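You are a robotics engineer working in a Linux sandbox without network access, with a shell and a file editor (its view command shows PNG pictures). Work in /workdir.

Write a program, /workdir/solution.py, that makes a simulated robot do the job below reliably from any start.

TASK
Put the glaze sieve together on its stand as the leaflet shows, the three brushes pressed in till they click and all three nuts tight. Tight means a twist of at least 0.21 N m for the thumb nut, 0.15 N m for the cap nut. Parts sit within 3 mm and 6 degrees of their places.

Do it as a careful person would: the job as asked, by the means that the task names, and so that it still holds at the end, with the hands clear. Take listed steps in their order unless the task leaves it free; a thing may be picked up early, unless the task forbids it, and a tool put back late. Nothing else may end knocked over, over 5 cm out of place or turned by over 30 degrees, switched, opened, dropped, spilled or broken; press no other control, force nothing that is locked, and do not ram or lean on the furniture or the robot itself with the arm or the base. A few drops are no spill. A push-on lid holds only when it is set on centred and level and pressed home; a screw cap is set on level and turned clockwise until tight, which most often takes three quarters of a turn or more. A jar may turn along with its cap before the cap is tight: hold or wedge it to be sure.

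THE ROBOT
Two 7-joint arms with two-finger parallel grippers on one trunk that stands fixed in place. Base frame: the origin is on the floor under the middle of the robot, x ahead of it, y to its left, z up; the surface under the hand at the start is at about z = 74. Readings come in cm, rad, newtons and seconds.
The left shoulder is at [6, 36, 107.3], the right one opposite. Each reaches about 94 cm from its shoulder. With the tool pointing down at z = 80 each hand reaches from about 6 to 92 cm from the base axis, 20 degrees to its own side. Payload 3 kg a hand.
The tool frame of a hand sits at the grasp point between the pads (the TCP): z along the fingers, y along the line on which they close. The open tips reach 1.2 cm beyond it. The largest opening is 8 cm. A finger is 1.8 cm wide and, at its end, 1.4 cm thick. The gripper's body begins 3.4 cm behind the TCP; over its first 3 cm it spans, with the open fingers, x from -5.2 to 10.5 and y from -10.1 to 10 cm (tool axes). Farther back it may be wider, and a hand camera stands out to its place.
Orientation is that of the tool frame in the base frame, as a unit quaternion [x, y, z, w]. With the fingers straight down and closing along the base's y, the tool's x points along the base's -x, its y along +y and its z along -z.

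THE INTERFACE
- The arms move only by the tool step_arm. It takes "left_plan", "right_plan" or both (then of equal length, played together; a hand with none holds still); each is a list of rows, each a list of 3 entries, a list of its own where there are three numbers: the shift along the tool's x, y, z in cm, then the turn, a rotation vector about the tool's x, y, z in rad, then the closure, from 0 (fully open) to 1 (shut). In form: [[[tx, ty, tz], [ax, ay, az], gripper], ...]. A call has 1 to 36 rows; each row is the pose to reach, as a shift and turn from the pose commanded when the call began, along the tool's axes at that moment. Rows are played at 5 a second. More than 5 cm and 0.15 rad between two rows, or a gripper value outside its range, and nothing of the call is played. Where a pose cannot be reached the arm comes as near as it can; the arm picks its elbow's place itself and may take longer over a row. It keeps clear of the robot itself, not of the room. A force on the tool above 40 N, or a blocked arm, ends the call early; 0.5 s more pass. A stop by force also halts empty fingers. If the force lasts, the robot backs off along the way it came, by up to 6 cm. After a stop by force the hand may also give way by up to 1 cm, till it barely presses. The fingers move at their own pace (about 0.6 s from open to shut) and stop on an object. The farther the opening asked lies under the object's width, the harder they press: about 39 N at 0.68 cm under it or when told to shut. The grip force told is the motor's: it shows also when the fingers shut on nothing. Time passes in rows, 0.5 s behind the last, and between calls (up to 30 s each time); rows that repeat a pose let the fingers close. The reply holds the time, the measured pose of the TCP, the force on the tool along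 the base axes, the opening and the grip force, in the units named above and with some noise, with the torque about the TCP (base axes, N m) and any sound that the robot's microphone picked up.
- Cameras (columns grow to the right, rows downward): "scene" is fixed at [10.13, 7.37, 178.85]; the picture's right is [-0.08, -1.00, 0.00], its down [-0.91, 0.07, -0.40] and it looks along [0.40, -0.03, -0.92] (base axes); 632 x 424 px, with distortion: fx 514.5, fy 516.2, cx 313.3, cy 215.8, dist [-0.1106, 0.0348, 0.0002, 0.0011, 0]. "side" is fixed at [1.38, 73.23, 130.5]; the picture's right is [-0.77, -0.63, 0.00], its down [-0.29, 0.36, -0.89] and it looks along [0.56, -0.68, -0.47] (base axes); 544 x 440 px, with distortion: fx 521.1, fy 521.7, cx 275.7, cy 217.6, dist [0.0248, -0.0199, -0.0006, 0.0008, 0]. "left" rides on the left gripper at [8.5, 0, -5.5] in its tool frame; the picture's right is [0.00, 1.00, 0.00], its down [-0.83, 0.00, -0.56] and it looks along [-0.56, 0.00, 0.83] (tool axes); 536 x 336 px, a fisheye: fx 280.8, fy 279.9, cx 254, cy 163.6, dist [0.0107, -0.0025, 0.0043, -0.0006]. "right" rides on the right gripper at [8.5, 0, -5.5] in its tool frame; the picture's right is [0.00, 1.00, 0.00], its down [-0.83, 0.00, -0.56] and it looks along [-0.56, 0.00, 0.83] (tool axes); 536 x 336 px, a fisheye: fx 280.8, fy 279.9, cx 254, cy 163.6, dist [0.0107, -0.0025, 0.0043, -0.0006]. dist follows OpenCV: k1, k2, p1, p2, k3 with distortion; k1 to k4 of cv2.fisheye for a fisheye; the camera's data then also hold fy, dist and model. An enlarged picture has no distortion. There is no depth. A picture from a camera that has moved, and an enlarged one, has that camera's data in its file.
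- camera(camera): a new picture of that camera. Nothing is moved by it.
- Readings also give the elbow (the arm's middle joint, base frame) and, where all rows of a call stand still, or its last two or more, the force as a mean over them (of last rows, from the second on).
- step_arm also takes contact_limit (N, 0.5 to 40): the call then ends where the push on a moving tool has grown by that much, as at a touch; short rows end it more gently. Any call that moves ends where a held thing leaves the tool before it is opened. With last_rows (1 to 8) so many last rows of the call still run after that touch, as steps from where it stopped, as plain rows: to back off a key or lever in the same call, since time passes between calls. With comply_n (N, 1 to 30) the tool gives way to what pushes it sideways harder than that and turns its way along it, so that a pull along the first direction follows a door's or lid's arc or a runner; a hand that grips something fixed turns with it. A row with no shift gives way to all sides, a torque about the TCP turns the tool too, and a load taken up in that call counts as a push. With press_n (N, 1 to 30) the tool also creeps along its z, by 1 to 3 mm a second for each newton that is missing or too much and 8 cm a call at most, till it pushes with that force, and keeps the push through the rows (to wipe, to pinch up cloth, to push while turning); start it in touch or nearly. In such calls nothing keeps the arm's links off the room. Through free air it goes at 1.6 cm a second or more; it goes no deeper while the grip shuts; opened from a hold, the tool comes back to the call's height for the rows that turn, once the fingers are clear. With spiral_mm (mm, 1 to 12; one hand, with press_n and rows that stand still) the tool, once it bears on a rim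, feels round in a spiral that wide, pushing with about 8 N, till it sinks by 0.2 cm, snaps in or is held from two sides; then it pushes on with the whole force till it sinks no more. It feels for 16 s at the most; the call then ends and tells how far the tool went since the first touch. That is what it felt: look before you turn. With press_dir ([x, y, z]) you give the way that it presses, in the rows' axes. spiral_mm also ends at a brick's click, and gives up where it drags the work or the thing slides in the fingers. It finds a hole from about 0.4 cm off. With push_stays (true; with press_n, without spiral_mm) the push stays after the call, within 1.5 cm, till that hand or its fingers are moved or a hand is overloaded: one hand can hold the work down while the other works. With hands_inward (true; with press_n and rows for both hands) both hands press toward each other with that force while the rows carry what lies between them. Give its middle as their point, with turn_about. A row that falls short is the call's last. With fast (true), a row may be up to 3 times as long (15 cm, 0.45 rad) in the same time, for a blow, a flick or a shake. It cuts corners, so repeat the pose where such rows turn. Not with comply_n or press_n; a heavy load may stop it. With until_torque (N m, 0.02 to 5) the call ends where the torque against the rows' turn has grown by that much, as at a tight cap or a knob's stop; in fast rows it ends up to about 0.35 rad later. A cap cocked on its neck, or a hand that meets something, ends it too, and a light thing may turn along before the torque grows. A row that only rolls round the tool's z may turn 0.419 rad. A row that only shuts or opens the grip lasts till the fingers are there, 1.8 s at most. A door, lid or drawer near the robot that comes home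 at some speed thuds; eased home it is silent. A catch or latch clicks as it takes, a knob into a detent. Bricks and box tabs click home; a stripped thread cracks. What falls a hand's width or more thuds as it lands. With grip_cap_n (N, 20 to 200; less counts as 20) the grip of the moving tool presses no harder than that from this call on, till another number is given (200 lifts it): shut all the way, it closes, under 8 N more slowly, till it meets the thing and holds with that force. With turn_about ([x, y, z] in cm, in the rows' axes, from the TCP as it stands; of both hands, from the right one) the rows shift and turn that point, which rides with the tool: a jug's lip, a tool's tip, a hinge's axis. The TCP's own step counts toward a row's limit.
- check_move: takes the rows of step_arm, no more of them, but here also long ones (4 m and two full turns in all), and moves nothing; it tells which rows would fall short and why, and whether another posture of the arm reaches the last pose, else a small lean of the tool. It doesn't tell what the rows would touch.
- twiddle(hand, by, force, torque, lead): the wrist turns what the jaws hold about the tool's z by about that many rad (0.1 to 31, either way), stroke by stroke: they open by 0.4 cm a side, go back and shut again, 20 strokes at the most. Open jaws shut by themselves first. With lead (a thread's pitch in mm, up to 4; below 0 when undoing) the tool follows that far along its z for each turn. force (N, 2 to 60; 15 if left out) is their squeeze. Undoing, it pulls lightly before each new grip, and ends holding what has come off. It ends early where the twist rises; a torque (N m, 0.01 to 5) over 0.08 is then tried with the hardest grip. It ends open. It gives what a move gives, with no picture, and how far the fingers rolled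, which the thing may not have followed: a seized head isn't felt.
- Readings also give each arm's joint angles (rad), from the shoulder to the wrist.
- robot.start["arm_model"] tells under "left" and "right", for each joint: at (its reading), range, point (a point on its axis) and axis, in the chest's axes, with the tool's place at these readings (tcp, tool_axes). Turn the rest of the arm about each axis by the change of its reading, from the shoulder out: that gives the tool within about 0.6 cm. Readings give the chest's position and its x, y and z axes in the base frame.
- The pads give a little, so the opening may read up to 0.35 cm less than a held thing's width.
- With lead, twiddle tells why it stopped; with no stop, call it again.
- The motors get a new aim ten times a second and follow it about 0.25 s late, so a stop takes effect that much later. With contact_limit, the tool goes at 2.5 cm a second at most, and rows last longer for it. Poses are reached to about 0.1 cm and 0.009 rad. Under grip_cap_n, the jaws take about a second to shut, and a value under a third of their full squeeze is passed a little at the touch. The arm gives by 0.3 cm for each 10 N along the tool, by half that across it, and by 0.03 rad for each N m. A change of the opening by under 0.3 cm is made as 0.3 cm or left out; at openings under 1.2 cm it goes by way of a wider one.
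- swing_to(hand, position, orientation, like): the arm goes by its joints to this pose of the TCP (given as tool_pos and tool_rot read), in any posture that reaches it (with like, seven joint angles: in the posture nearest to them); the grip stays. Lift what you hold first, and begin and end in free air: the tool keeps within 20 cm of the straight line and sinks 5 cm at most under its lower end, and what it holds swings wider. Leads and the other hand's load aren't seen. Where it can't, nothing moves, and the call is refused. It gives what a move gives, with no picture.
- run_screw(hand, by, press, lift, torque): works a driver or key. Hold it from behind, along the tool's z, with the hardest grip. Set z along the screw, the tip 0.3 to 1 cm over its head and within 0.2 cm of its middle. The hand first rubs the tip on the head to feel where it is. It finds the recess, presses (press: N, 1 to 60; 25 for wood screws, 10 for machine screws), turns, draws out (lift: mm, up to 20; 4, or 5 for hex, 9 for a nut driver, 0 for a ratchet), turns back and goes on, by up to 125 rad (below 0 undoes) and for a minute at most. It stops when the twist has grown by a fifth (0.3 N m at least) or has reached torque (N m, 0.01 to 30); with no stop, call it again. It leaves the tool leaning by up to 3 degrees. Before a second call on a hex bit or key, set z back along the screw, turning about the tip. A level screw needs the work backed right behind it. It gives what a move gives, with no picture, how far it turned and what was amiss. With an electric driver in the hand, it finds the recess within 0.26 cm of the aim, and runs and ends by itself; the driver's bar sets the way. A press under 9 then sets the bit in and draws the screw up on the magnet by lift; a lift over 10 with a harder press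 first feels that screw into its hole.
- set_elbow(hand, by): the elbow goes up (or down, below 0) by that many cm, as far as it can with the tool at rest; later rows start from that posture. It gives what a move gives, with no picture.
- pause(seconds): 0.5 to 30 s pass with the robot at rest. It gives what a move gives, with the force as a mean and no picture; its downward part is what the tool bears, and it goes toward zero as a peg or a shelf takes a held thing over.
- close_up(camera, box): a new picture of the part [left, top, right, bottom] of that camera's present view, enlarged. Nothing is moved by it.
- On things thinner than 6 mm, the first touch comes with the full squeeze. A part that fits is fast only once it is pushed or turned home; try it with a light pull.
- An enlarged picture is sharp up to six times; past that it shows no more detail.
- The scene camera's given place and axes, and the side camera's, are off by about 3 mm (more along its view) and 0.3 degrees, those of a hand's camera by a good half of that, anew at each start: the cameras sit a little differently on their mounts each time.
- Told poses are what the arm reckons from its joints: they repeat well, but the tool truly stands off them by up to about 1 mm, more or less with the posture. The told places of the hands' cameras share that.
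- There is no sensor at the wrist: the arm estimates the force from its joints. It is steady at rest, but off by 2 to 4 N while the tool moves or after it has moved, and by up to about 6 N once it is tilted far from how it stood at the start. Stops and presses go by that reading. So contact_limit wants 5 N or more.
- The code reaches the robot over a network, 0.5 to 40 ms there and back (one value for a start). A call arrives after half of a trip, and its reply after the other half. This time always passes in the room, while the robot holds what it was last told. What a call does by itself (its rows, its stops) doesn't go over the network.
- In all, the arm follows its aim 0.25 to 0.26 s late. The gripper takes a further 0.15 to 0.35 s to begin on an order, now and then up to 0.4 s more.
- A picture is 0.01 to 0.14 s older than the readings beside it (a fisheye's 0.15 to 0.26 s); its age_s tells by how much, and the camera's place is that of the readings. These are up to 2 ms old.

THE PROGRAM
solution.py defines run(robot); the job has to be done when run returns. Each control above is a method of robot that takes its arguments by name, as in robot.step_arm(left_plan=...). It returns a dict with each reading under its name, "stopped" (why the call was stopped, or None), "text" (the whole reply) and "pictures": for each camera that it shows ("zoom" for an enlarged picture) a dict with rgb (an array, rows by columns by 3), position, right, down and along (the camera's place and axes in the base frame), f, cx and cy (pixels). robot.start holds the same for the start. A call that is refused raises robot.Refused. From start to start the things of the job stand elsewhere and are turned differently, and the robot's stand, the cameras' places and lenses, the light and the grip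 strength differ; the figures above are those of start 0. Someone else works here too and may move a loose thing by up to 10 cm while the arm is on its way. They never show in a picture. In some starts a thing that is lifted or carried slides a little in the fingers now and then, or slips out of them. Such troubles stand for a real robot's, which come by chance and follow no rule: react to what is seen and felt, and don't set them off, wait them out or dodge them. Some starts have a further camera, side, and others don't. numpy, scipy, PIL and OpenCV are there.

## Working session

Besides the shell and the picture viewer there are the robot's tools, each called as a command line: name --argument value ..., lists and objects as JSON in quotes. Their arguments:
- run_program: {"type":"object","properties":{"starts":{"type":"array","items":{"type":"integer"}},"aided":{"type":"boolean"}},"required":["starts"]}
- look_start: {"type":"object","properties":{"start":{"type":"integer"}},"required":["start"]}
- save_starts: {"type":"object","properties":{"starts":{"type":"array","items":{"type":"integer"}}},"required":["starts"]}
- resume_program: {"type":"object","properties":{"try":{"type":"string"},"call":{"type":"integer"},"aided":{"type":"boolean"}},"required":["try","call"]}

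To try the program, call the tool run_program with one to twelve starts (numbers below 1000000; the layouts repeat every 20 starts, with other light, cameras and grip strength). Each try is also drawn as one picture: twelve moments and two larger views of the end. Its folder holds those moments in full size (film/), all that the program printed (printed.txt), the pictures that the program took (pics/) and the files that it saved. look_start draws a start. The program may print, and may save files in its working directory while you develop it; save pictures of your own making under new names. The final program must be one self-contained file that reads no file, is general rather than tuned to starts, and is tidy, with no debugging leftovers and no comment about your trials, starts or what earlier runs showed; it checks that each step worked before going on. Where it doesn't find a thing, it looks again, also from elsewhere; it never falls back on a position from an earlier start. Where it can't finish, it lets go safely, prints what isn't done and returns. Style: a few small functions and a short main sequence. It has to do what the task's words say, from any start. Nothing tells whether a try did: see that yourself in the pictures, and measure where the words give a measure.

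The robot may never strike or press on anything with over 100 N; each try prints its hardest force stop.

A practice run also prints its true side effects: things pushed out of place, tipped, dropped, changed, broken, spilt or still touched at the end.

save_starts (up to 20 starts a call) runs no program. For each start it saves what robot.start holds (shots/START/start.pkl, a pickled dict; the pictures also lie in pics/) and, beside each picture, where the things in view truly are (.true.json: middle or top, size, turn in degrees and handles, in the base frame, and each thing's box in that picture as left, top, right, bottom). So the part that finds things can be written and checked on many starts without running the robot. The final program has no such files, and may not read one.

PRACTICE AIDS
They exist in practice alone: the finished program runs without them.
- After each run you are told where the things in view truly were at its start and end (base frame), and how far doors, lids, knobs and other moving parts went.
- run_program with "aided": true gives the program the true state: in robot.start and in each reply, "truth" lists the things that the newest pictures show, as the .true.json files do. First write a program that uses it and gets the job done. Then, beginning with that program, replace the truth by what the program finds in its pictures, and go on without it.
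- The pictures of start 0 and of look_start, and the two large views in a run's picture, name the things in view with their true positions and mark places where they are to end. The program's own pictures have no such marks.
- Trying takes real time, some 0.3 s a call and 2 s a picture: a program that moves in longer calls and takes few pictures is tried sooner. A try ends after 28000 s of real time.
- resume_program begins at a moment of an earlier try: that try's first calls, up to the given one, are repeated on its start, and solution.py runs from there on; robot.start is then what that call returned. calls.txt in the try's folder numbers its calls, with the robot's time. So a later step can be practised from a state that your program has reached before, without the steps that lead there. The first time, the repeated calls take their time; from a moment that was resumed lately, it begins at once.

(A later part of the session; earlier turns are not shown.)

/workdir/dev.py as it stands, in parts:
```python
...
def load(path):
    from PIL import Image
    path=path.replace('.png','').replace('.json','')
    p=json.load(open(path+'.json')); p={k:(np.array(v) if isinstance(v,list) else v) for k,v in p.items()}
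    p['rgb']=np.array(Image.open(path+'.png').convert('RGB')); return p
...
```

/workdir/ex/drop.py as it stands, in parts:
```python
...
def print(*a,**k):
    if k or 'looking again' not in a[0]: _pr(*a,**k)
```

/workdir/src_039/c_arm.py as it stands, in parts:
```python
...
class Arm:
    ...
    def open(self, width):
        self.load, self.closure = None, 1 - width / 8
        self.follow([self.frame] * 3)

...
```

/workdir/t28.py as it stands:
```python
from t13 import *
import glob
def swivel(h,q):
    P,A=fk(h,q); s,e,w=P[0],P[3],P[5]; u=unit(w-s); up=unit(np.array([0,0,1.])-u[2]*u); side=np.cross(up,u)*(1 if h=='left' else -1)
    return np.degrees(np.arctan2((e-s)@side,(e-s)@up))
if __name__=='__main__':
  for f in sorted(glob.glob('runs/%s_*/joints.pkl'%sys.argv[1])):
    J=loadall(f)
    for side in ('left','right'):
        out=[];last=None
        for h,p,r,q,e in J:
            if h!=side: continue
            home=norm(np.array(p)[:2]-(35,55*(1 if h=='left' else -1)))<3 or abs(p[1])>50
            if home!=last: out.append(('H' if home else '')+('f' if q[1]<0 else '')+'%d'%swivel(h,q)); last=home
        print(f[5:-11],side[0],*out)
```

```bash
cd /workdir && sed -n 518,740p src/d_job.py
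```

```text
def free_hands(bench):
    """Lets go of everything and takes both hands away."""
    for arm in bench.arms:
        if arm.load:
            put_away(bench, arm)
        if arm.closure == 1:
            arm.open(min(arm.width + 1.5, 8))
        if (rise := TABLE + 15 - arm.frame[2, 3]) > 0:
            arm.follow(arm.line(arm.frame, raised(arm.frame, rise), 1))
    bench.park()


# ---------------------------------------------------------------- the steps

def mount_rotor(bench):
    mount(bench, "rotor", on=SCREEN, yaw=yaw_of(bench.stand) + 60 - yaw_of(bench.part("screen").frame))


def press_brush(bench):
    """Presses the brush that was just set into its ring with the shut fingers, till it clicks.

    The upright hand backs the shaft meanwhile: else the rotor tips and the screen takes the push.
    """
    brush = bench.mounted[-1]
    outward = bearing(brush.middle - bench.part("rotor").frame[:3, 3])
    above = pose(brush.frame[:3, 3] + (0, 0, 5.25), outward, 190)
    arm = bench.handiest(lambda _: above)
    arm.open(0)
    bench.bring(arm, above)
    for inward, force in ((0.25, 22), (0.4, 28), (0.1, 32), (0.55, 32), (0.25, 34)):
        if not bench.heard("snap", "click"):
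            arm.settle(pose(above[:3, 3] - inward * heading(outward), outward, 180))
            arm.lower(2.5, force)
            arm.move(raised(arm.frame, 0.6), above, step=0.5)
    if not bench.heard("snap", "click"):
        raise Trouble("the brush does not click")


def press_bush(bench):
    """Presses the bush home with the finger tips, one on each side of the shaft, and feels how high it stands."""
    place = bench.part("bush").frame[:3, 3] + (0, 0, 3.45)
    arm = bench.handiest(lambda arm: arm.upright(place))
    arm.open(2.1)
    bench.bring(arm, raised(arm.upright(place), 3))
    arm.settle(raised(arm.upright(place), 1.2))
    arm.lower(2.8, 32)
    if arm.frame[2, 3] > place[2] + 0.2:
        raise Trouble("the bush does not go home")
    arm.move(raised(arm.frame, 4), step=0.8)


def read_rotor(bench):
    """Measures how the rotor is turned: the square on its shaft leaves four ways, and the rings tell which."""
    rotor = bench.part("rotor")
    square = moved(rotor.frame, SQUARE.middle)
    arm = bench.handiest(lambda arm: arm.upright(square))
    arm.open(5)
    bench.bring(arm, arm.upright(square) @ pose((-3, 0, -5.2)))
    others = [*bench.things(rotor), arm.body]
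    frame, share = best_fit(arm.view(square, 2.2), SQUARE, [rotor.frame @ pose(yaw=yaw) for yaw in range(0, 90, 10)],
                            (0.12, 0.12, 0, 0, 0, 4), others)
    if share < 0.6:
        raise Trouble("the square of the shaft can't be made out")
    rotor.frame, _ = best_fit(arm.view(rotor.middle, 7), ROTOR, [frame @ pose(yaw=yaw) for yaw in range(0, 360, 90)],
                              (0.1, 0.1, 0, 0, 0, 1), others)


def blocking_poses(bench, direction):
    """The way of a level hand whose open fingers go round the knob of a crank that points in this direction."""
    return [pose(bench.stand[:3, 3] + out * heading(direction) + (0, 0, up), direction + 180, 80)
            for out, up in ((19, 32), (19, 19.2), (11, 19.2), (5.8, 19.2))]


def turn_to_helper(bench, arm, seat):
    """Turns the crank that was just set on to where one hand can hold it while the other reaches the shaft."""
    now, axis = yaw_of(arm.frame @ arm.held), pose(seat.base[:3, 3])

    def effort(option):
        helper, turn = option
        turner = bench.other(helper)
        return (max(map(helper.strain, blocking_poses(bench, now + turn))) + abs(turn) / 150
                + turner.strain(turner.upright(arm.frame[:3, 3])))

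    options = [(helper, (yaw_of(bench.stand) + helper.sign * side - now) % 360 - back)
               for helper, side, back in product(bench.arms, (58, 122), (0, 360))]
    for helper, turn in sorted(options, key=effort):
        turns = [axis @ pose(yaw=angle) @ inv(axis) for angle in np.linspace(0, turn, int(abs(turn) / 5) + 2)]
        twist = arm.twist(arm.frame[:3, 3], yaw_of(arm.frame)) + turn
        if abs(twist) < 158 and helper.reaches(helper.home, *blocking_poses(bench, now + turn)):
            arm.move(*(step @ raised(arm.frame, 0.15) for step in turns))
            seat.base = turns[-1] @ seat.base
            return
    raise Trouble("no hand can hold the crank")


def close_on(bench, arm, nut):
    """Puts an upright, open hand round a nut that sits on its thread."""
    def hand():
        return arm.upright(nut.frame[:3, 3] + (0, 0, 1.5))
    if gap(arm.frame, hand()) > 1:
        arm.open(4.2)
        bench.bring(arm, raised(hand(), 2.5))
        find_nut(bench, arm, nut)
        arm.settle(raised(hand(), 2.5))
    arm.settle(hand())


def find_nut(bench, arm, nut):
    seen, share = fit(arm.view(nut.middle, 3.5), nut.kind.shape, nut.frame, (0.1, 0.1, 0.25, 0, 0, 0), [arm.body])
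    if share < 0.4:
        raise Trouble(f"the {nut.kind.name} is not on its thread")
    nut.frame = seen


def tighten(bench, arm, nut, pitch, torque, height):
    for _ in range(8):
        close_on(bench, arm, nut)
        reply = arm.call("twiddle", hand=arm.side, by=15, force=15, torque=torque, lead=pitch)
        find_nut(bench, arm, nut)
        if "torque asked" in (reply["stopped"] or "") and nut.frame[2, 3] < TABLE + height + 0.25:
            return
    raise Trouble(f"the {nut.kind.name} does not get tight")


def tighten_thumb_nut(bench):
    nut = bench.mounted[-1]
    arm = bench.arms[int(moved(inv(bench.stand), nut.middle)[1] < 0)]
    tighten(bench, arm, nut, pitch=1.25, torque=0.32, height=14.2)


def mount_crank(bench):
    read_rotor(bench)
    mount(bench, "crank", on=SQUARE, yaw=-90, finish=turn_to_helper)


def crank_direction(bench):
    """Sees from above where the crank points."""
    bench.park()
    crank = bench.part("crank")
    axis = crank.frame[:3, 3]
    picture = bench.overview(axis, 9)
    for _, frame in scan(picture, CRANK, [pose(yaw=yaw) for yaw in range(0, 360, 5)], axis, 1)[:3]:
        frame, share = fit(picture, CRANK, frame, (0.2, 0.2, 0, 0, 0, 2))
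        if share > 0.4:
            crank.frame = pose(axis, yaw_of(frame))
            return yaw_of(frame)
    raise Trouble("the crank can't be made out on the shaft")


def tighten_cap_nut(bench):
    """One hand turns the cap nut while the other keeps the crank from turning along."""
    nut, direction = bench.part("cap nut"), crank_direction(bench)
    helper = bench.arms[int(wrap(direction - yaw_of(bench.stand)) < 0)]
    arm, way = bench.other(helper), blocking_poses(bench, direction)
    close_on(bench, arm, nut)
    helper.open(3.4)
    helper.move(*way[:3], step=2.5)
    try:
        helper.creep(way[3])
        helper.open(2.4)
        tighten(bench, arm, nut, pitch=1.0, torque=0.25, height=16.85)
    finally:
        helper.open(3.4)
        helper.move(way[2], step=1)
        helper.move(way[1], way[0], helper.home)


def point_crank(bench):
    """Turns the crank clockwise by the cap nut till it points to the right, as in the leaflet's view from above."""
    nut = bench.part("cap nut")
    arm = bench.handiest(lambda arm: arm.upright(nut.middle))
    for _ in range(3):
        turn = crank_direction(bench) - yaw_of(bench.stand) + 90
        if abs(wrap(turn)) < 5:
            return
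        close_on(bench, arm, nut)
        arm.call("twiddle", hand=arm.side, by=max(float(np.radians(turn % 360 - 2)), 0.1), force=15)
    raise Trouble("the crank does not point to the right")


STEPS = [
    ("screen", partial(mount, name="screen")),
    ("rotor", mount_rotor),
    *(step for n, ring in enumerate(RINGS, 1) for step in (
        (f"brush {n}", partial(mount, name="brush", on=ROTOR, at=ring)),
        (f"pressing brush {n} in", press_brush))),
    ("hopper", partial(mount, name="hopper", on=SCREEN)),
    ("bridge", partial(mount, name="bridge", yaw=90)),
    ("bush", partial(mount, name="bush", on=BRIDGE)),
    ("pressing the bush in", press_bush),
    *(step for side, y in (("left", POST), ("right", -POST)) for step in (
        (f"{side} thumb nut", partial(mount, name="thumb nut", at=(0, y))),
        (f"tightening the {side} thumb nut", tighten_thumb_nut))),
    ("crank", mount_crank),
    ("cap nut", partial(mount, name="cap nut", on=SQUARE)),
    ("tightening the cap nut", tighten_cap_nut),
    ("turning the crank to the right", point_crank)]


def attempt(bench, step):
    """Does a step. After a mishap it lets go, looks where the parts are now and tries again."""
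    for thorough in (False, False, True, False, True):
        try:
            return step(bench)
        except Trouble as trouble:
            print(f"{trouble}; looking again")
        free_hands(bench)
        bench.survey(thorough)
    step(bench)


def run(robot):
    bench, to_do = Bench(robot), list(STEPS)
    try:
        get_ready(bench)
        while to_do:
            attempt(bench, to_do[0][1])
            to_do.pop(0)
        print("The sieve is together.")
    except (Trouble, robot.Refused) as trouble:
        print(f"Stopped: {trouble}. Not done: {', '.join(map(first, to_do))}.")
    with suppress(Trouble, robot.Refused):
        free_hands(bench)
```

```bash
cd /workdir && cat src/b_vision.py; cat hooks.py
```

```text
# ---------------------------------------------------------------- seeing

CELL = 0.2
SURE = 0.55
HUES = {"red": (358, 10, 0.2), "orange": (20, 10, 0.25), "yellow": (44, 14, 0.2), "green": (183, 25, 0.06),
        "blue": (220, 15, 0.2)}


class Picture:
    """A camera picture that can be read at points of the room."""

    def __init__(self, data, correction=pose(), tint=1):
        self.data, self.eye = data, moved(correction, data["position"])
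        self.axes = np.array([data["right"], data["down"], data["along"]]) @ correction[:3, :3].T
        self.rgb = np.float32(data["rgb"] / tint)
        self.size = np.array(self.rgb.shape[1::-1])

    def project(self, points):
        data, seen = self.data, (points - self.eye) @ self.axes.T
        flat = seen[..., :2] / np.maximum(seen[..., 2:], 0.05)
        if "dist" in data:
            r, k = norm(flat, axis=-1, keepdims=True) + 1e-9, data["dist"]
            t = np.arctan(r) if data.get("model") == "fisheye" else np.minimum(r, 1.5)
            flat = flat / r * t * (1 + k[0] * t ** 2 + k[1] * t ** 4)
        return flat * (data["f"], data.get("fy", data["f"])) + (data["cx"], data["cy"])

    def grain(self, point):
        """The size of a pixel at that point."""
        return max((point - self.eye) @ self.axes[2], 1) / self.data["f"]

    def colours(self, grid, blur):
        smooth = cv2.GaussianBlur(self.rgb, (0, 0), blur)
        return cv2.remap(smooth, np.float32(self.project(grid)), None, cv2.INTER_LINEAR, borderMode=cv2.BORDER_REPLICATE)

    def box(self, point, radius):
        """The part of the picture that shows a ball round that point."""
        middle, half = self.project(point), radius / norm(point - self.eye) * self.data["f"]
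        corners = np.clip([middle - half, middle + half], 0, self.size)
        if np.ptp(corners, axis=0).min() < 10:
            raise Trouble("it is out of sight")
        return corners.ravel().tolist()

    def frames(self, points):
        return (abs(self.project(points) - self.size / 2) < self.size / 2 - 3).all(axis=-1)

    def unhidden(self, points, things, depth=20):
        steps = np.r_[0.1, np.arange(0.25, depth, max(0.3, depth / 70))]
        steps = np.minimum(steps, norm(self.eye - points, axis=1, keepdims=True) - 2)
        rays = points[:, None] + steps[..., None] * unit(self.eye - points)[:, None]
        return distance_to(things, rays, 0.1).min(axis=1, initial=1) > -0.02


def colour_cast(data):
    """How a camera tints the grey table."""
    picture, spots = Picture(data), np.array(list(product(range(36, 80, 2), range(-46, 47, 2), [TABLE])))
    grey = np.median(picture.colours(spots[None, picture.frames(spots)], 1)[0], axis=0)
    return grey / grey.mean()


def likeness(rgb, colour):
    """How much each pixel is of that colour, from 0 to 1."""
    hue, saturation, value = cv2.split(cv2.cvtColor(rgb, cv2.COLOR_RGB2HSV))
    if colour in HUES:
        middle, width, least = HUES[colour]
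        return np.exp(-(wrap(hue - middle) / width) ** 4) * np.clip(saturation / least - 1, 0, 1)
    around = cv2.morphologyEx(value, cv2.MORPH_CLOSE if colour == "black" else cv2.MORPH_OPEN, np.ones((25, 25)))
    return np.clip(abs(np.log((value + 1) / (around + 1))) * 6 - 0.6, 0, 1) * (saturation * value < 0.25 * value + 5)


def edge_field(rgb):
    """Edges as complex numbers: twice the angle of their normal, with a length of up to 1."""
    light = np.log(rgb + 25)
    light -= 0.8 * cv2.GaussianBlur(light, (0, 0), 2)
    slope = (cv2.Sobel(light, -1, 1, 0) + 1j * cv2.Sobel(light, -1, 0, 1)) / 8
    return (slope ** 2).sum(axis=2) / ((abs(slope) ** 2).sum(axis=2) + 0.05 ** 2)


def match_map(picture, shape, turns, centre, half):
    """For the places round a centre: how well the shape matches there, and in which of its turns."""
    level = centre[2] + moved(turns[0], shape.middle)[2]
    depth = picture.eye[2] - level

    def flattened(points):
        on_level = picture.eye + (points - picture.eye) * depth / (picture.eye[2] - points[:, 2:])
        return (on_level - centre)[:, :2] / CELL

    def cues(frame):
        def shown(points):
            return picture.unhidden(moved(frame, points), [(shape, frame)], 2 * shape.radius)
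        points, directions = shape.edges(0.25 * shape.radius ** 0.6, moved(inv(frame), picture.eye))
        keep = shown(points)
        at, ahead = (flattened(moved(frame, p[keep])) for p in (points, points + directions / 100))
        yield "edge", at, -(unit(ahead - at) @ (1, -1j)) ** 2 / len(at)
        if shape.colour:
            points = shape.surface(0.6 * shape.radius ** 0.5, shape.colour)
            at = flattened(moved(frame, points[shown(points)]))
            yield "colour", at, np.full(len(at), 1 / max(len(at), 1))

    templates = [list(cues(pose(centre) @ turn)) for turn in turns]
    margin = int(max(abs(at).max(initial=0) for template in templates for _, at, _ in template)) + 2
    span = np.arange(-half - margin, half + margin + 1) * CELL
    grid = np.dstack([*np.meshgrid(span + centre[0], span + centre[1]), np.full((len(span),) * 2, level)])
    rgb = picture.colours(grid, np.clip(0.6 * CELL / picture.grain(centre), 0.4, 8))
    maps = {"edge": edge_field(rgb), "colour": likeness(rgb, shape.colour)}

    def response(cue, at, weights):
        column, row = np.rint(at).astype(int).T + margin
        windows = np.lib.stride_tricks.sliding_window_view(maps[cue], (2 * half + 1,) * 2)
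        found = np.tensordot(weights.astype(maps[cue].dtype), windows[row, column], 1).real
        return found if cue == "edge" else np.interp(found, (0, 0.6), (0.7 if shape.colour == "white" else 0.1, 1))

    scores = np.array([np.prod([response(*cue) for cue in template], axis=0) for template in templates])
    return scores.max(axis=0), scores.argmax(axis=0)


def scan(picture, shape, turns, centre, reach):
    """The likeliest poses of a shape that stands within reach of a centre, the best first."""
    tiles = int(np.ceil(reach / (norm(picture.eye - centre) * min(0.2, 0.5 / shape.middle[2]))))
    half, found = int(reach / tiles / CELL) + 1, []
    for x, y in product(np.arange(1 - tiles, tiles, 2) * reach / tiles, repeat=2):
        tile = centre + np.array((x, y, 0))
        if tiles == 1 or picture.frames(tile + half * CELL * np.array(list(product((-1, 0, 1), (-1, 0, 1), [0])))).any():
            score, turn = match_map(picture, shape, turns, tile, half)
            for row, column in np.argwhere((score > 0.08) & (score == cv2.dilate(score, np.ones((7, 7))))):
                place = tile + CELL * np.array((column - half, row - half, 0))
                found.append((score[row, column], pose(place) @ turns[turn[row, column]]))
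    return sorted(found, key=first, reverse=True)


def candidates(picture, shape, turns, centre, reach, others):
    """The results of a scan that are neither inside other things nor mostly hidden by them."""
    for match, frame in scan(picture, shape, turns, centre, reach):
        if distance_to(others, moved(frame, shape.middle)) > 0.85:
            if picture.unhidden(moved(frame, shape.surface(shape.radius / 2)), others, 35).mean() > 0.35:
                yield match, frame


def edge_marks(picture, shape, frame, others, reach):
    """The shape's visible edge points, the direction across each, and the picture's edges along that."""
    grain = max(picture.grain(moved(frame, shape.middle)), 0.012)
    points, along = shape.edges(0.1 * shape.radius ** 0.5, moved(inv(frame), picture.eye))
    points, along = moved(frame, points), along @ frame[:3, :3].T
    across = np.cross(along, unit(points - picture.eye))
    keep = picture.frames(points) & (norm(across, axis=1) > 0.3)
    keep[keep] = picture.unhidden(points[keep], [(shape, frame), *others])
    if keep.sum() < 12:
        raise Trouble("it is out of sight")
    points, along, across = points[keep], along[keep], unit(across[keep])
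    offsets = np.arange(-reach - 4 * grain, reach + 4 * grain, grain / 2)
    grid = points[:, None] + offsets[:, None] * across[:, None]
    light = np.log(25 + sum(picture.colours(grid + k * grain * along[:, None], 0.8) for k in (-2, 0, 2)) / 3)
    slope = norm(np.gradient(light, axis=1), axis=2)
    peaks = slope * (slope == cv2.dilate(slope, np.ones((1, 7))))
    best = np.argsort(-peaks, axis=1)[:, :6]
    strength = np.take_along_axis(peaks, best, axis=1) ** 2
    return points, across, offsets[best], strength / (strength + 0.015 ** 2), max(1.3 * grain, 0.03)


def fit(picture, shape, frame, spread, others=(), pivot=None):
    """Lays the shape's edges on the picture's. Gives the pose and the share of the edges that were found.

    The spread tells how far off the pose may be: along and about the pivot's x, y and z.
    """
    pivot = pose(frame[:3, 3]) if pivot is None else pivot
    sigma = np.r_[spread[:3], np.radians(spread[3:])]
    reach = 2 * (sigma[:3].max() + sigma[3:].max() * shape.radius) + 0.1

    def changed(change):
        step = pose(change[:3] * sigma[:3])
        step[:3, :3] = Rotation.from_rotvec(change[3:] * sigma[3:]).as_matrix()
        return pivot @ step @ inv(pivot) @ frame

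    change, trials = np.zeros(6), np.r_[np.zeros((1, 6)), np.random.default_rng(0).normal(size=(40, 6))]
    for scale in (1, 0.2):
        points, across, offsets, strength, blur = edge_marks(picture, shape, changed(change), others, reach * scale + 0.05)
        lever = np.c_[across @ pivot[:3, :3], np.cross(points - pivot[:3, 3], across) @ pivot[:3, :3]] * sigma
        offsets = offsets + (lever @ change)[:, None]
        guesses, trust = change + trials * scale, 40 / blur ** 2 / len(points)
        for width in np.r_[np.geomspace(max(reach * scale / 5, blur), blur, 7), blur, blur]:
            miss = offsets - (guesses @ lever.T)[..., None]
            match = strength * np.exp(-0.5 * (miss / width) ** 2)
            miss, match = np.take_along_axis(miss, match.argmax(axis=2)[..., None], 2), match.max(axis=2)
            weighted = trust * match[:, None] * lever.T
            guesses = guesses + np.linalg.solve(weighted @ lever + np.eye(6), weighted @ miss - guesses[..., None])[..., 0]
        winner = np.argmax(match.mean(axis=1) - (guesses ** 2).sum(axis=1) / 120)
        change = guesses[winner]
    return changed(change), match[winner].mean()


def best_fit(picture, shape, frames, spread, others=()):
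    return max((fit(picture, shape, frame, spread, others) for frame in frames), key=itemgetter(1))


def fit_leaning(picture, shape, frame, others):
    """Fits a part that has come to rest with one side on another thing."""
    for _ in range(3):
        frame, share = fit(picture, shape, frame, (0.3, 0.3, 0, 12, 12, 5), others)
        ray = picture.eye - frame[:3, 3]
        frame = pose(ray / ray[2] * (TABLE - moved(frame, shape.surface())[:, 2].min())) @ frame
    return frame, share


def readings_of(picture, kind, rest, centre, reach, others):
    """The ways to read a picture as a part that rests so: how sure each is, its pose, and its share of edges."""
    on_side = rest[0] % 180
    spread = (0.15, 0.15, 0, 0, 0, 15 / kind.shape.radius if kind.period or on_side else 0)
    for turns in np.array_split(kind.turns(*rest), 6 if on_side else 1):
        for match, frame in islice(candidates(picture, kind.shape, turns, centre, reach, others), 1 if on_side else 2):
            with suppress(Trouble):
                if match > 0.18 or not on_side:
                    frame, share = fit(picture, kind.shape, frame, spread, others)
                    yield max((match + 2 * share) / 3, share - 0.07) - 0.03 * any(rest), frame, share


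def recognise(picture, kind, guess, reach, others, fallen=True):
    """How surely a part of this kind lies within reach of a guessed pose, from 0 to 1, and its pose."""
    def merit(reading):
        """A nut on its head shows all the edges of an upright one, and more."""
        sure, frame, share = reading
        return sure + 0.15 * (tilt_of(frame) > 135 and share > 0.57)

    centre, best = on_table(moved(guess, kind.shape.middle)), (0, guess, 0)
    for rest in ((0, 0), *kind.toppled * fallen):
        if best[0] < 0.72 or rest[0] == 180:
            best = max([best, *readings_of(picture, kind, rest, centre, reach, others)], key=merit)
    if fallen and kind.shape.radius > 4 and 0.3 < best[0] < SURE:
        for start in (guess, best[1]):
            with suppress(Trouble):
                frame, share = fit_leaning(picture, kind.shape, start, others)
                if tilt_of(frame) > 5 and share > 0.62:
                    return SURE + 0.01, frame
    return best[:2]


# ======== development hooks (not part of the final program)
import time as _t, pickle as _p, os as _os, traceback as _tb
np.set_printoptions(precision=2,suppress=True,linewidth=200)
_log=open('log.txt','w'); _T0=_t.time(); _N=[0]; _G={'depth':0}
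def L(*a): print('%4d %4d'%(_t.time()-_T0,_G.get('sim',0)),*a,file=_log,flush=True)
def _f(F): return '%s y%.1f t%.1f'%(F[:3,3],wrap(yaw_of(F)),tilt_of(F))
_NAMES={id(v):k for k,v in list(globals().items()) if isinstance(v,Shape)}
_TN={'mesh screen':'SCREEN','brush rotor':'ROTOR','sieve hopper':'HOPPER','sieve bridge':'BRIDGE','brass bush':'BUSH','sieve crank':'CRANK','sieve brush':'BRUSH','thumb nut':'NUT','cap nut':'CAP'}
_fit=fit
def fit(picture,shape,frame,spread,others=(),pivot=None):
    G,s=_fit(picture,shape,frame,spread,others,pivot); n=_NAMES.get(id(shape),'pads'); who=[s.name for s in _tb.extract_stack()[:-1] if s.name not in('<genexpr>','best_fit')][-1]
    if not hasattr(picture,'n'):
        _N[0]+=1; picture.n=_N[0]; cv2.imwrite('p%03d.jpg'%picture.n,np.uint8(picture.rgb.clip(0,255))[...,::-1],[1,93])
    with open('fits.pkl','ab') as f: _p.dump(dict(n=picture.n,data={k:v for k,v in picture.data.items() if k!='rgb'},eye=picture.eye,axes=picture.axes,shape=n,frame=frame,spread=spread,pivot=pivot,out=G,share=s,who=who,truth=_G.get('truth'),
        others=[(_NAMES.get(id(a)) or float(2*a.solids[3].hull.points[:,1].min()),b) for a,b in others]),f)
    if who not in('fit_leaning','readings_of','read_rotor','<listcomp>'):
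        m=moved(G,shape.middle); tr=[t for t in _G.get('truth') or [] if _TN.get(t['name'])==n]; tr=min(tr,key=lambda t:norm(t['centre']-m)) if tr else None
        L('   fit',who,'p%03d'%picture.n,n,'%.2f'%s,_f(G),'d',G[:3,3]-frame[:3,3],'ERR %s y%d t%d'%(m-tr['centre'],tr['yaw'],tr['tilt']) if tr else '')
    return G,s
def _wrap(name,show):
    f=globals()[name]
    def g(*a,**k):
        try: r=f(*a,**k)
        except Trouble as e: L(name,'TROUBLE',e); raise
        L(name,show(r,*a)); return r
    globals()[name]=g
_wrap('recognise',lambda r,p,kind,c,reach,*a:'p%03d %s r%d %.2f %s'%(getattr(p,'n',0),kind.name,reach,r[0],_f(r[1]) if r[1] is not None else c[:3,3]))
_wrap('in_reach',lambda r,b,pl:'%s %d %s'%(_tb.extract_stack()[-3].name,len(pl),r and '%s %.1f %s %s %s'%(r.part.kind.name,r.cost,r.arm.side,r.arm.coordinates(r.pick).round(),r.arm.coordinates(r.place).round())))
for _n in ('set_in','leave_seated','look_at','pick_up','stand_down','press_brush','crank_direction','slide','turn_to_helper','tighten','get_ready','free_hands'): _wrap(_n,lambda r,*a:'ok %.2f'%r if isinstance(r,float) else 'ok')
_wrap('aim',lambda r,b,arm,*a:'goal %s held %s'%(arm.coordinates(r),arm.held[:3,3]))
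_wrap('press_bush',lambda r,b:[a.frame[2,3]-4 for a in b.arms])
_wrap('read_rotor',lambda r,b,*a:_f(b.part('rotor').frame))
_attempt=attempt
def attempt(bench,step):
    L('=== MOUNT',next(n for n,s in STEPS if s is step),'call',_G['calls']); _G['bench']=bench; return _attempt(bench,step)
class _Robot:
    def __init__(s,r): s.r=r; s.start=r.start; s.Refused=r.Refused; _G['calls']=0
    def __getattr__(s,name):
        def f(**k):
            _G['calls']+=1
            try: r=getattr(s.r,name)(**k)
            except s.r.Refused as e: L('REFUSED',name,e); raise
            _G['sim']=r.get('time_s',_G.get('sim',0))
            if name in('camera','close_up'): _G['truth']=r.get('truth')
            h=k.get('hand') or ('left' if 'left_plan' in k else 'right')
            if name=='step_arm':
                with open('joints.pkl','ab') as jf: _p.dump((h,r[h+'_tool_pos'],r[h+'_tool_rot'],r[h+'_joint angles'],r[h+'_elbow']),jf)
            extra=[l.replace("out of reach, approached as far as the arm can","out of reach").replace("(1 is at the shoulder)","")[:150] for l in r['text'].split('\n') if not l.startswith(('left_','right_','chest','time_s','stops so far','left joints','right joints','hardest press'))]
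            if name=='swing_to': L('SWING',h,r[h+'_tool_pos'])
            elif name=='set_elbow': L('  elbow',h,r[h+'_tool_pos'],np.array(r[h+'_joint angles'][:3]))
            elif name=='check_move':
                if 'short' in r['text']: L('  check',r['text'][:150])
            elif name in('step_arm','twiddle','pause') and (extra or k.get('press_n') or k.get('contact_limit',12)!=12):
                L(' ',name,_G['calls'],h,{a:b for a,b in k.items() if a in('contact_limit','press_n','by')},r[h+'_tool_pos'],'F',r[h+'_ft_force'],'w',r[h+'_width'],extra)
            return r
        return f
_run=run
def run(robot):
    _run(_Robot(robot)); print('real %d s'%(_t.time()-_T0))
```

```bash
cd /workdir && cat > t30.py <<'E'
import pickle,sys,numpy as np
np.set_printoptions(precision=2,suppress=True,linewidth=200)
f=open(sys.argv[1]+'/fits.pkl','rb'); last=None
while True:
    try: d=pickle.load(f)
    except EOFError: break
    if not d['truth']: continue
    b=[t for t in d['truth'] if t['name'] in('sieve brush','brush rotor') and t['centre'][2]>80 and t['centre'][2]<88]
    s=' | '.join('%s %s t%s'%(t['name'][-5:],np.array(t['centre']),t['tilt']) for t in b)
    if s!=last and s: print(d['n'],d['who'],d['shape'],s)
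    last=s
E
python3 t30.py runs/039_start319 | cut -c1-220 | head -70; cat lg; cat ends.py
```

```text
49 is_seated ROTOR rotor [55.8  4.6 87.1] t0
51 aim BRUSH rotor [55.8  4.6 87.1] t0 | brush [57.3  8.1 86.2] t0
52 aim BRUSH rotor [55.8  4.6 87.1] t0 | brush [57.2  8.1 85.4] t1
53 find_seat ROTOR rotor [55.7  4.5 87.1] t0 | brush [57.2  8.  82.8] t0
54 readings_of BRUSH rotor [55.8  4.6 87.1] t0 | brush [57.3  8.1 82.6] t0
55 aim BRUSH rotor [55.8  4.6 87.1] t0 | brush [52.3  5.5 86.2] t0 | brush [57.3  8.1 82.6] t0
56 aim BRUSH rotor [55.8  4.6 87.1] t0 | brush [51.9  5.6 85.4] t0 | brush [57.3  8.1 82.6] t0
57 find_seat ROTOR rotor [55.6  4.5 87.1] t0 | brush [51.9  5.6 82.8] t0 | brush [57.1  8.  82.6] t0
58 readings_of BRUSH rotor [55.8  4.6 87.1] t0 | brush [52.1  5.6 82.6] t0 | brush [57.3  8.  82.6] t0
59 aim BRUSH rotor [55.8  4.6 87.1] t0 | brush [52.1  5.6 82.6] t0 | brush [56.7  2.2 86.1] t0 | brush [57.3  8.  82.6] t0
60 aim BRUSH rotor [55.8  4.6 87.1] t0 | brush [52.1  5.6 82.6] t0 | brush [56.7  2.2 85.3] t1 | brush [57.3  8.  82.6] t0
61 find_seat ROTOR rotor [55.8  4.5 87.1] t0 | brush [52.1  5.5 82.6] t0 | brush [56.8  2.3 82.8] t0 | brush [57.3  8.  82.6] t0
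62 readings_of HOPPER rotor [55.8  4.6 87.1] t0 | brush [52.1  5.5 82.6] t0 | brush [56.9  2.4 82.6] t0 | brush [57.2  8.1 82.6] t0
65 is_seated HOPPER rotor [55.7  4.6 87.1] t0 | brush [52.1  5.5 82.6] t0 | brush [56.8  2.4 82.6] t0 | brush [57.2  8.1 82.6] t0
99 is_seated CRANK rotor [54.6  4.9 87.1] t0 | brush [55.3  8.6 82.6] t0 | brush [52.5  3.6 82.6] t0 | brush [58.2  3.7 82.6] t0
103 is_seated CAP rotor [54.6  4.9 87.1] t0 | brush [55.2  8.6 82.6] t0 | brush [52.4  3.6 82.7] t0 | brush [58.1  3.7 82.6] t0
106 find_nut CAP rotor [54.6  4.9 87.1] t0 | brush [55.8  8.5 82.6] t0 | brush [52.4  3.9 82.6] t0 | brush [58.   3.2 82.6] t0
107 find_nut CAP rotor [54.6  4.9 87.1] t0 | brush [55.8  8.5 82.6] t0 | brush [52.3  4.  82.6] t0 | brush [57.9  3.2 82.6] t0
108 find_nut CAP rotor [54.6  5.  87.1] t2 | brush [55.9  8.4 82.6] t2 | brush [52.3  4.  82.7] t2 | brush [58.   3.1 82.8] t2
111 crank_direction CRANK rotor [56.2  5.2 87.1] t2 | brush [53.3  2.7 82.6] t2 | brush [58.5  5.  82.6] t2 | brush [54.   8.4 82.8] t2
#!/bin/sh
# lg RUN START [pattern-from] [n]: brief log
f=runs/$1_start$2/log.txt
awk -v p="$3" 'p==""||$0~p{on=1} on' $f | grep -v ' r3 \|fit_leaning\|readings_of' | sed "s/the force on the tool changed by as much as was asked.*/CONTACT/; s/stopped in //; s/contact_limit/cl/; s/array//g; s/  */ /g; s/ hand would fall short//" | cut -c1-${W:-170} | head -${4:-60}
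# ends.py RUN: events worth a look in each try
import sys,glob,re
for d in sorted(glob.glob('runs/%s_*'%sys.argv[1])):
    print('==',d[5:])
    name=''
    for l in open(d+'/log.txt'):
        if 'MOUNT' in l: name=l.split('MOUNT ')[1].split(' call')[0]
        if re.search('leant|blocked|REFUSED|SWING|out of reach|thud|crack|press_bush',l) or 'passed its' in l and 'pressing' not in name or 'TROUBLE' in l and l.split()[2] not in('aim','look_at'):
            print('  ',name,'|',re.sub(' +',' ',l.strip())[:170])
```

```bash
cd /workdir && ls runs/039_start319 | grep -v '^p[0-9]' ; cat > t31.py <<'E'
import pickle,sys,glob,numpy as np
np.set_printoptions(precision=2,suppress=True,linewidth=200)
for d_ in sorted(glob.glob('runs/%s_*'%sys.argv[1])):
    f=open(d_+'/fits.pkl','rb'); T={}
    while True:
        try: d=pickle.load(f)
        except EOFError: break
        if d['truth']: last=d['truth']
    st=[t for t in last if 'stand' in t['name']]
    if not st: print(d_,[t['name'] for t in last]); continue
    c=np.array(st[0]['centre'][:2])
    print(d_[-3:],' '.join('%s %.2f t%d'%(t['name'].split()[-1],np.linalg.norm(t['centre'][:2]-c),t['tilt']) for t in last if t['name'] in('mesh screen','sieve hopper','sieve bridge','brass bush','cap nut','brush rotor','sieve brush')))
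E
python3 t31.py 039
```

```text
calls.txt
film
film.png
fits.pkl
joints.pkl
log.txt
pics
printed.txt
solution.py
runs/039_start300 ['mesh screen', 'brush rotor', 'sieve hopper', 'sieve bridge', 'brass bush', 'sieve crank', 'sieve brush', 'sieve brush', 'sieve brush', 'thumb nut', 'thumb nut', 'cap nut']
runs/039_start301 ['mesh screen', 'brush rotor', 'sieve hopper', 'sieve bridge', 'brass bush', 'sieve crank', 'sieve brush', 'sieve brush', 'sieve brush', 'thumb nut', 'thumb nut', 'cap nut']
runs/039_start302 ['mesh screen', 'brush rotor', 'sieve hopper', 'sieve bridge', 'brass bush', 'sieve crank', 'sieve brush', 'sieve brush', 'sieve brush', 'thumb nut', 'thumb nut', 'cap nut']
runs/039_start303 ['mesh screen', 'brush rotor', 'sieve hopper', 'sieve bridge', 'brass bush', 'sieve crank', 'sieve brush', 'sieve brush', 'sieve brush', 'thumb nut', 'thumb nut', 'cap nut']
runs/039_start304 ['mesh screen', 'brush rotor', 'sieve hopper', 'sieve bridge', 'brass bush', 'sieve crank', 'sieve brush', 'sieve brush', 'sieve brush', 'thumb nut', 'thumb nut', 'cap nut']
runs/039_start308 ['mesh screen', 'brush rotor', 'sieve hopper', 'sieve bridge', 'brass bush', 'sieve crank', 'sieve brush', 'sieve brush', 'sieve brush', 'thumb nut', 'thumb nut', 'cap nut']
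runs/039_start309 ['mesh screen', 'brush rotor', 'sieve hopper', 'sieve bridge', 'brass bush', 'sieve crank', 'sieve brush', 'sieve brush', 'sieve brush', 'thumb nut', 'thumb nut', 'cap nut']
runs/039_start312 ['mesh screen', 'brush rotor', 'sieve hopper', 'sieve bridge', 'brass bush', 'sieve crank', 'sieve brush', 'sieve brush', 'sieve brush', 'thumb nut', 'thumb nut', 'cap nut']
runs/039_start314 ['mesh screen', 'brush rotor', 'sieve hopper', 'sieve bridge', 'brass bush', 'sieve crank', 'sieve brush', 'sieve brush', 'sieve brush', 'thumb nut', 'thumb nut', 'cap nut']
runs/039_start315 ['mesh screen', 'brush rotor', 'sieve hopper', 'sieve bridge', 'brass bush', 'sieve crank', 'sieve brush', 'sieve brush', 'sieve brush', 'thumb nut', 'thumb nut', 'cap nut']
runs/039_start317 ['mesh screen', 'brush rotor', 'sieve hopper', 'sieve bridge', 'brass bush', 'sieve crank', 'sieve brush', 'sieve brush', 'sieve brush', 'thumb nut', 'thumb nut', 'cap nut']
runs/039_start319 ['mesh screen', 'brush rotor', 'sieve hopper', 'sieve bridge', 'brass bush', 'sieve crank', 'sieve brush', 'sieve brush', 'sieve brush', 'thumb nut', 'thumb nut', 'cap nut']
```

```bash
cd /workdir && cat > t31.py <<'E'
import pickle,sys,glob,numpy as np
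np.set_printoptions(precision=2,suppress=True,linewidth=200)
for d_ in sorted(glob.glob('runs/%s_*'%sys.argv[1])):
    f=open(d_+'/fits.pkl','rb'); T={}; c0=None
    while True:
        try: d=pickle.load(f)
        except EOFError: break
        if d['truth']:
            last=d['truth']
            s=[t for t in last if t['name']=='mesh screen' and abs(t['centre'][2]-82.2)<.06]
            if s and c0 is None: c0=np.array(s[0]['centre'][:2])
    c=np.mean([t['centre'][:2] for t in last if t['name']=='thumb nut'],axis=0)
    print(d_[-3:],'moved %.1f'%np.linalg.norm(c-c0),' '.join('%s %.2f t%d'%(t['name'].split()[-1],np.linalg.norm(t['centre'][:2]-c),t['tilt']) for t in last if t['name'] in('mesh screen','sieve hopper','sieve bridge','brass bush','cap nut','brush rotor','sieve brush')))
E
python3 t31.py 039; W=200 ./lg 039 319 'MOUNT tightening the cap' 60
```

```text
300 moved 0.1 screen 0.07 t0 rotor 0.85 t1 hopper 0.07 t0 bridge 0.16 t0 bush 0.16 t2 brush 3.36 t1 brush 3.29 t1 brush 3.26 t1 nut 0.16 t1
301 moved 0.1 screen 0.07 t0 rotor 0.85 t0 hopper 0.07 t0 bridge 0.07 t0 bush 0.07 t0 brush 3.29 t0 brush 3.31 t0 brush 3.36 t0 nut 0.07 t0
302 moved 0.1 screen 0.05 t0 rotor 0.75 t0 hopper 0.05 t0 bridge 0.11 t0 bush 0.15 t0 brush 3.39 t0 brush 3.25 t0 brush 3.39 t0 nut 0.05 t0
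303 moved 0.2 screen 0.16 t0 rotor 0.95 t1 hopper 0.07 t0 bridge 0.21 t0 bush 0.21 t0 brush 3.38 t1 brush 3.48 t1 brush 3.11 t1 nut 0.16 t1
304 moved 0.1 screen 0.14 t0 rotor 0.95 t0 hopper 0.00 t0 bridge 0.10 t0 bush 0.10 t0 brush 3.28 t0 brush 3.45 t0 brush 3.25 t0 nut 0.14 t0
308 moved 0.1 screen 0.07 t0 rotor 0.79 t0 hopper 0.07 t0 bridge 0.07 t0 bush 0.07 t2 brush 3.29 t0 brush 3.34 t0 brush 3.26 t0 nut 0.07 t0
309 moved 0.0 screen 0.05 t0 rotor 0.84 t0 hopper 0.05 t0 bridge 0.05 t0 bush 0.15 t0 brush 3.28 t0 brush 3.37 t0 brush 3.27 t0 nut 0.05 t0
312 moved 0.1 screen 0.11 t0 rotor 0.95 t0 hopper 0.05 t0 bridge 0.05 t0 bush 0.15 t0 brush 3.34 t0 brush 3.13 t0 brush 3.36 t0 nut 0.18 t0
314 moved 0.1 screen 0.11 t0 rotor 0.74 t0 hopper 0.05 t0 bridge 0.05 t0 bush 0.11 t0 brush 3.19 t0 brush 3.43 t0 brush 3.34 t0 nut 0.11 t0
315 moved 0.1 screen 0.05 t0 rotor 0.76 t1 hopper 0.05 t0 bridge 0.05 t0 bush 0.05 t0 brush 3.38 t1 brush 3.31 t1 brush 3.16 t1 nut 0.05 t1
317 moved 0.1 screen 0.10 t0 rotor 0.92 t0 hopper 0.00 t0 bridge 0.10 t0 bush 0.14 t0 brush 3.41 t0 brush 3.14 t0 brush 3.40 t0 nut 0.14 t0
319 moved 0.0 screen 0.14 t0 rotor 0.81 t2 hopper 0.10 t0 bridge 0.00 t0 bush 0.00 t2 brush 3.34 t2 brush 3.11 t2 brush 3.40 t2 nut 0.14 t2
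1259 1086 === MOUNT tightening the cap nut call 543
1264 1093 fit crank_direction p104 CRANK 0.51 [55.05 5.58 89.7 ] y119.3 t0.0 d [-0.04 -0.06 0. ] ERR [-0.09 0.2 0.3 ] y121 t5
1264 1093 crank_direction ok -240.72
1271 1105 fit find_nut p105 CAP 0.64 [55.31 5.15 91.4 ] y-12.1 t0.0 d [-0.05 -0.03 0. ] ERR [ 0.02 -0.15 -0.05] y-149 t0
1386 1178 twiddle 567 right {'by': 15} [55.44, 5.2, 92.8] F [1.4, 0.5, -0.5] w 3.98 ['fingers rolled: 14.992', 'strokes: 6']
1388 1179 fit find_nut p106 CAP 0.67 [55.35 5.23 91.06] y-12.1 t0.0 d [ 0.03 0.08 -0.35] ERR [-0.04 0.03 -0.19] y79 t0
1487 1236 twiddle 571 right {'by': 15} [55.35, 5.19, 92.29] F [-0.6, 0.2, 0.2] w 3.94 ['fingers rolled: 14.992', 'strokes: 6']
1490 1237 fit find_nut p107 CAP 0.77 [55.34 5.24 90.82] y-12.1 t0.0 d [-0.01 0.01 -0.24] ERR [ 0.05 0.04 -0.13] y-56 t0
1603 1293 twiddle 575 right {'by': 15} [55.23, 5.27, 92.31] F [0.5, -0.6, 1.0] w 3.98 ['fingers rolled: 8.046', 'strokes: 6', 'stopped: the twist at the wrist rose to the torque asked for']
1605 1294 fit find_nut p108 CAP 0.70 [55.24 5.35 90.75] y-12.1 t0.0 d [-0.09 0.11 -0.06] ERR [-0.05 -0.05 -0.1 ] y139 t2
1605 1294 tighten ok
1610 1303 === MOUNT turning the crank to the right call 580
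1615 1312 elbow right [34.85, -54.95, 110.07] [-0.2 -0.7 -0.33]
1616 1312 fit crank_direction p109 CRANK 0.51 [55.26 5.46 89.7 ] y116.5 t0.0 d [-0.23 -0.18 0. ] ERR [-0.07 0.14 0.2 ] y116 t2
1616 1312 crank_direction ok -243.47
1618 1316 elbow right [34.84, -54.92, 110.07] [-0.39 -0.68 -0.17]
1623 1325 fit find_nut p110 CAP 0.67 [55.27 5.27 90.8 ] y-12.1 t0.0 d [ 0.02 -0.08 0.05] ERR [-0.02 -0.13 -0.05] y139 t2
1659 1346 twiddle 595 right {'by': 3.6325993922617967} [55.35, 5.26, 92.32] F [1.6, -0.7, -0.3] w 4.04 ['fingers rolled: 3.63', 'strokes: 3']
1664 1354 fit crank_direction p111 CRANK 0.54 [55.37 5.1 89.7 ] y-91.7 t0.0 d [0.08 0.06 0. ] ERR [-0.1 -0.15 0.1 ] y-91 t2
1664 1354 crank_direction ok -91.70
1664 1354 free_hands ok
```

```bash
cd /workdir && python3 ends.py 039 | grep -v press_bush | cut -c1-230; cat t27.py
```

```text
== 039_start300
   right thumb nut | 980 806 step_arm 445 left {'contact_limit': 12} [38.09, 8.99, 77.84] F [-2.5, 0.3, -0.2] w 4.11 ['left hand out of reach: row 8 (row 8: joint 3, 6 at its end ; short by 0
   right thumb nut | 980 806 pick_up TROUBLE the left hand was held up on its way
   right thumb nut | 1031 854 step_arm 475 right {} [50.9, -1.2, 92.83] F [-0.7, 2.0, -0.4] w 2.86 ['right hand out of reach: row 17 (row 17: joint 5, 6, 7 at its end ; short by 0.8 cm and 0.
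   right thumb nut | 1034 856 step_arm 477 right {'contact_limit': 12} [51.15, -1.4, 92.7] F [-1.7, 1.5, 0.1] w 2.86 ['right hand out of reach: row 2 (row 2: joint 6, 7 at its end ; short by 
   tightening the left thumb nut | 1054 874 step_arm 494 right {} [51.51, -1.93, 93.28] F [0.0, 1.8, -1.5] w 4.06 ['right hand out of reach: row 1 (row 1: joint 6, 7 at its end ; short by 1.0 cm and 0.017 
   tightening the left thumb nut | 1054 874 tighten TROUBLE the right hand was held up on its way
   tightening the left thumb nut | 1055 875 step_arm 495 right {} [51.42, -1.92, 94.14] F [-0.4, 1.9, -0.5] w 4.06 ['right hand out of reach: row 2 (row 2: joint 6, 7 at its end ; short by 0.9 cm and 0.0 r
   tightening the left thumb nut | 1057 879 step_arm 497 right {} [42.09, -31.87, 94.77] F [-0.1, 0.0, 0.3] w 4.06 ['right hand out of reach: row 14 (row 14: joint 5, 6 at its end ; short by 1.1 cm and 0.0
   tightening the left thumb nut | 1058 880 step_arm 498 right {} [42.09, -31.85, 94.98] F [0.5, -0.2, -0.1] w 4.06 ['right hand out of reach: row 1 (row 1: joint 5, 6 at its end ; short by 1.7 cm and 0.0 
   tightening the left thumb nut | 1061 885 SWING right [34.96, -54.98, 110.02]
== 039_start301
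   tightening the cap nut | 1678 1412 step_arm 596 right {} [39.37, -37.77, 108.23] F [0.8, 2.0, 0.3] w 3.38 ['right hand out of reach: row 22 (row 22: joint 5, 6 at its end ; short by 1.5 cm and 0.
   tightening the cap nut | 1684 1424 step_arm 602 right {} [39.42, -38.02, 108.13] F [0.5, 1.8, 1.1] w 3.38 ['right hand out of reach: row 1 (row 1: joint 5, 6 at its end ; short by 1.8 cm and 0.07
   tightening the cap nut | 1684 1424 step_arm 603 right {} [39.44, -37.99, 108.31] F [1.2, 1.4, 0.0] w 3.38 ['right hand out of reach: row 1 (row 1: joint 5, 6 at its end ; short by 1.7 cm and 0.0 
   tightening the cap nut | 1687 1430 SWING right [34.98, -54.99, 110.01]
== 039_start302
== 039_start303
   bridge | 653 456 stand_down TROUBLE the thumb nut slipped out of the fingers
== 039_start304
== 039_start308
== 039_start309
== 039_start312
== 039_start314
== 039_start315
== 039_start317
== 039_start319
from t28 import *
def show(run,side,sl):
    J=[e for e in loadall(f'runs/{run}/joints.pkl') if e[0]==side]; last=None; arm=mkarm(side)
    for i,(h,p,r,q,e) in list(enumerate(J))[sl]:
        if last is None or abs(np.array(q)-last).max()>0.12:
            F=pose(p); F[:3,:3]=Rotation.from_quat(r).as_matrix(); P,A=fk(h,q); m,f,a=arm.wrist_joint(F)
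            print(i,arm.coordinates(F).round(),np.array(q),'sw %d'%swivel(h,q),'werr %.1f'%norm(P[5]-m),'par %.2f'%(f@F[:3,2]),'str %.1f'%arm.strain(F)); last=np.array(q)
if __name__=='__main__':
    show(sys.argv[1],sys.argv[2],slice(*[int(a) for a in sys.argv[3:5]]))
```

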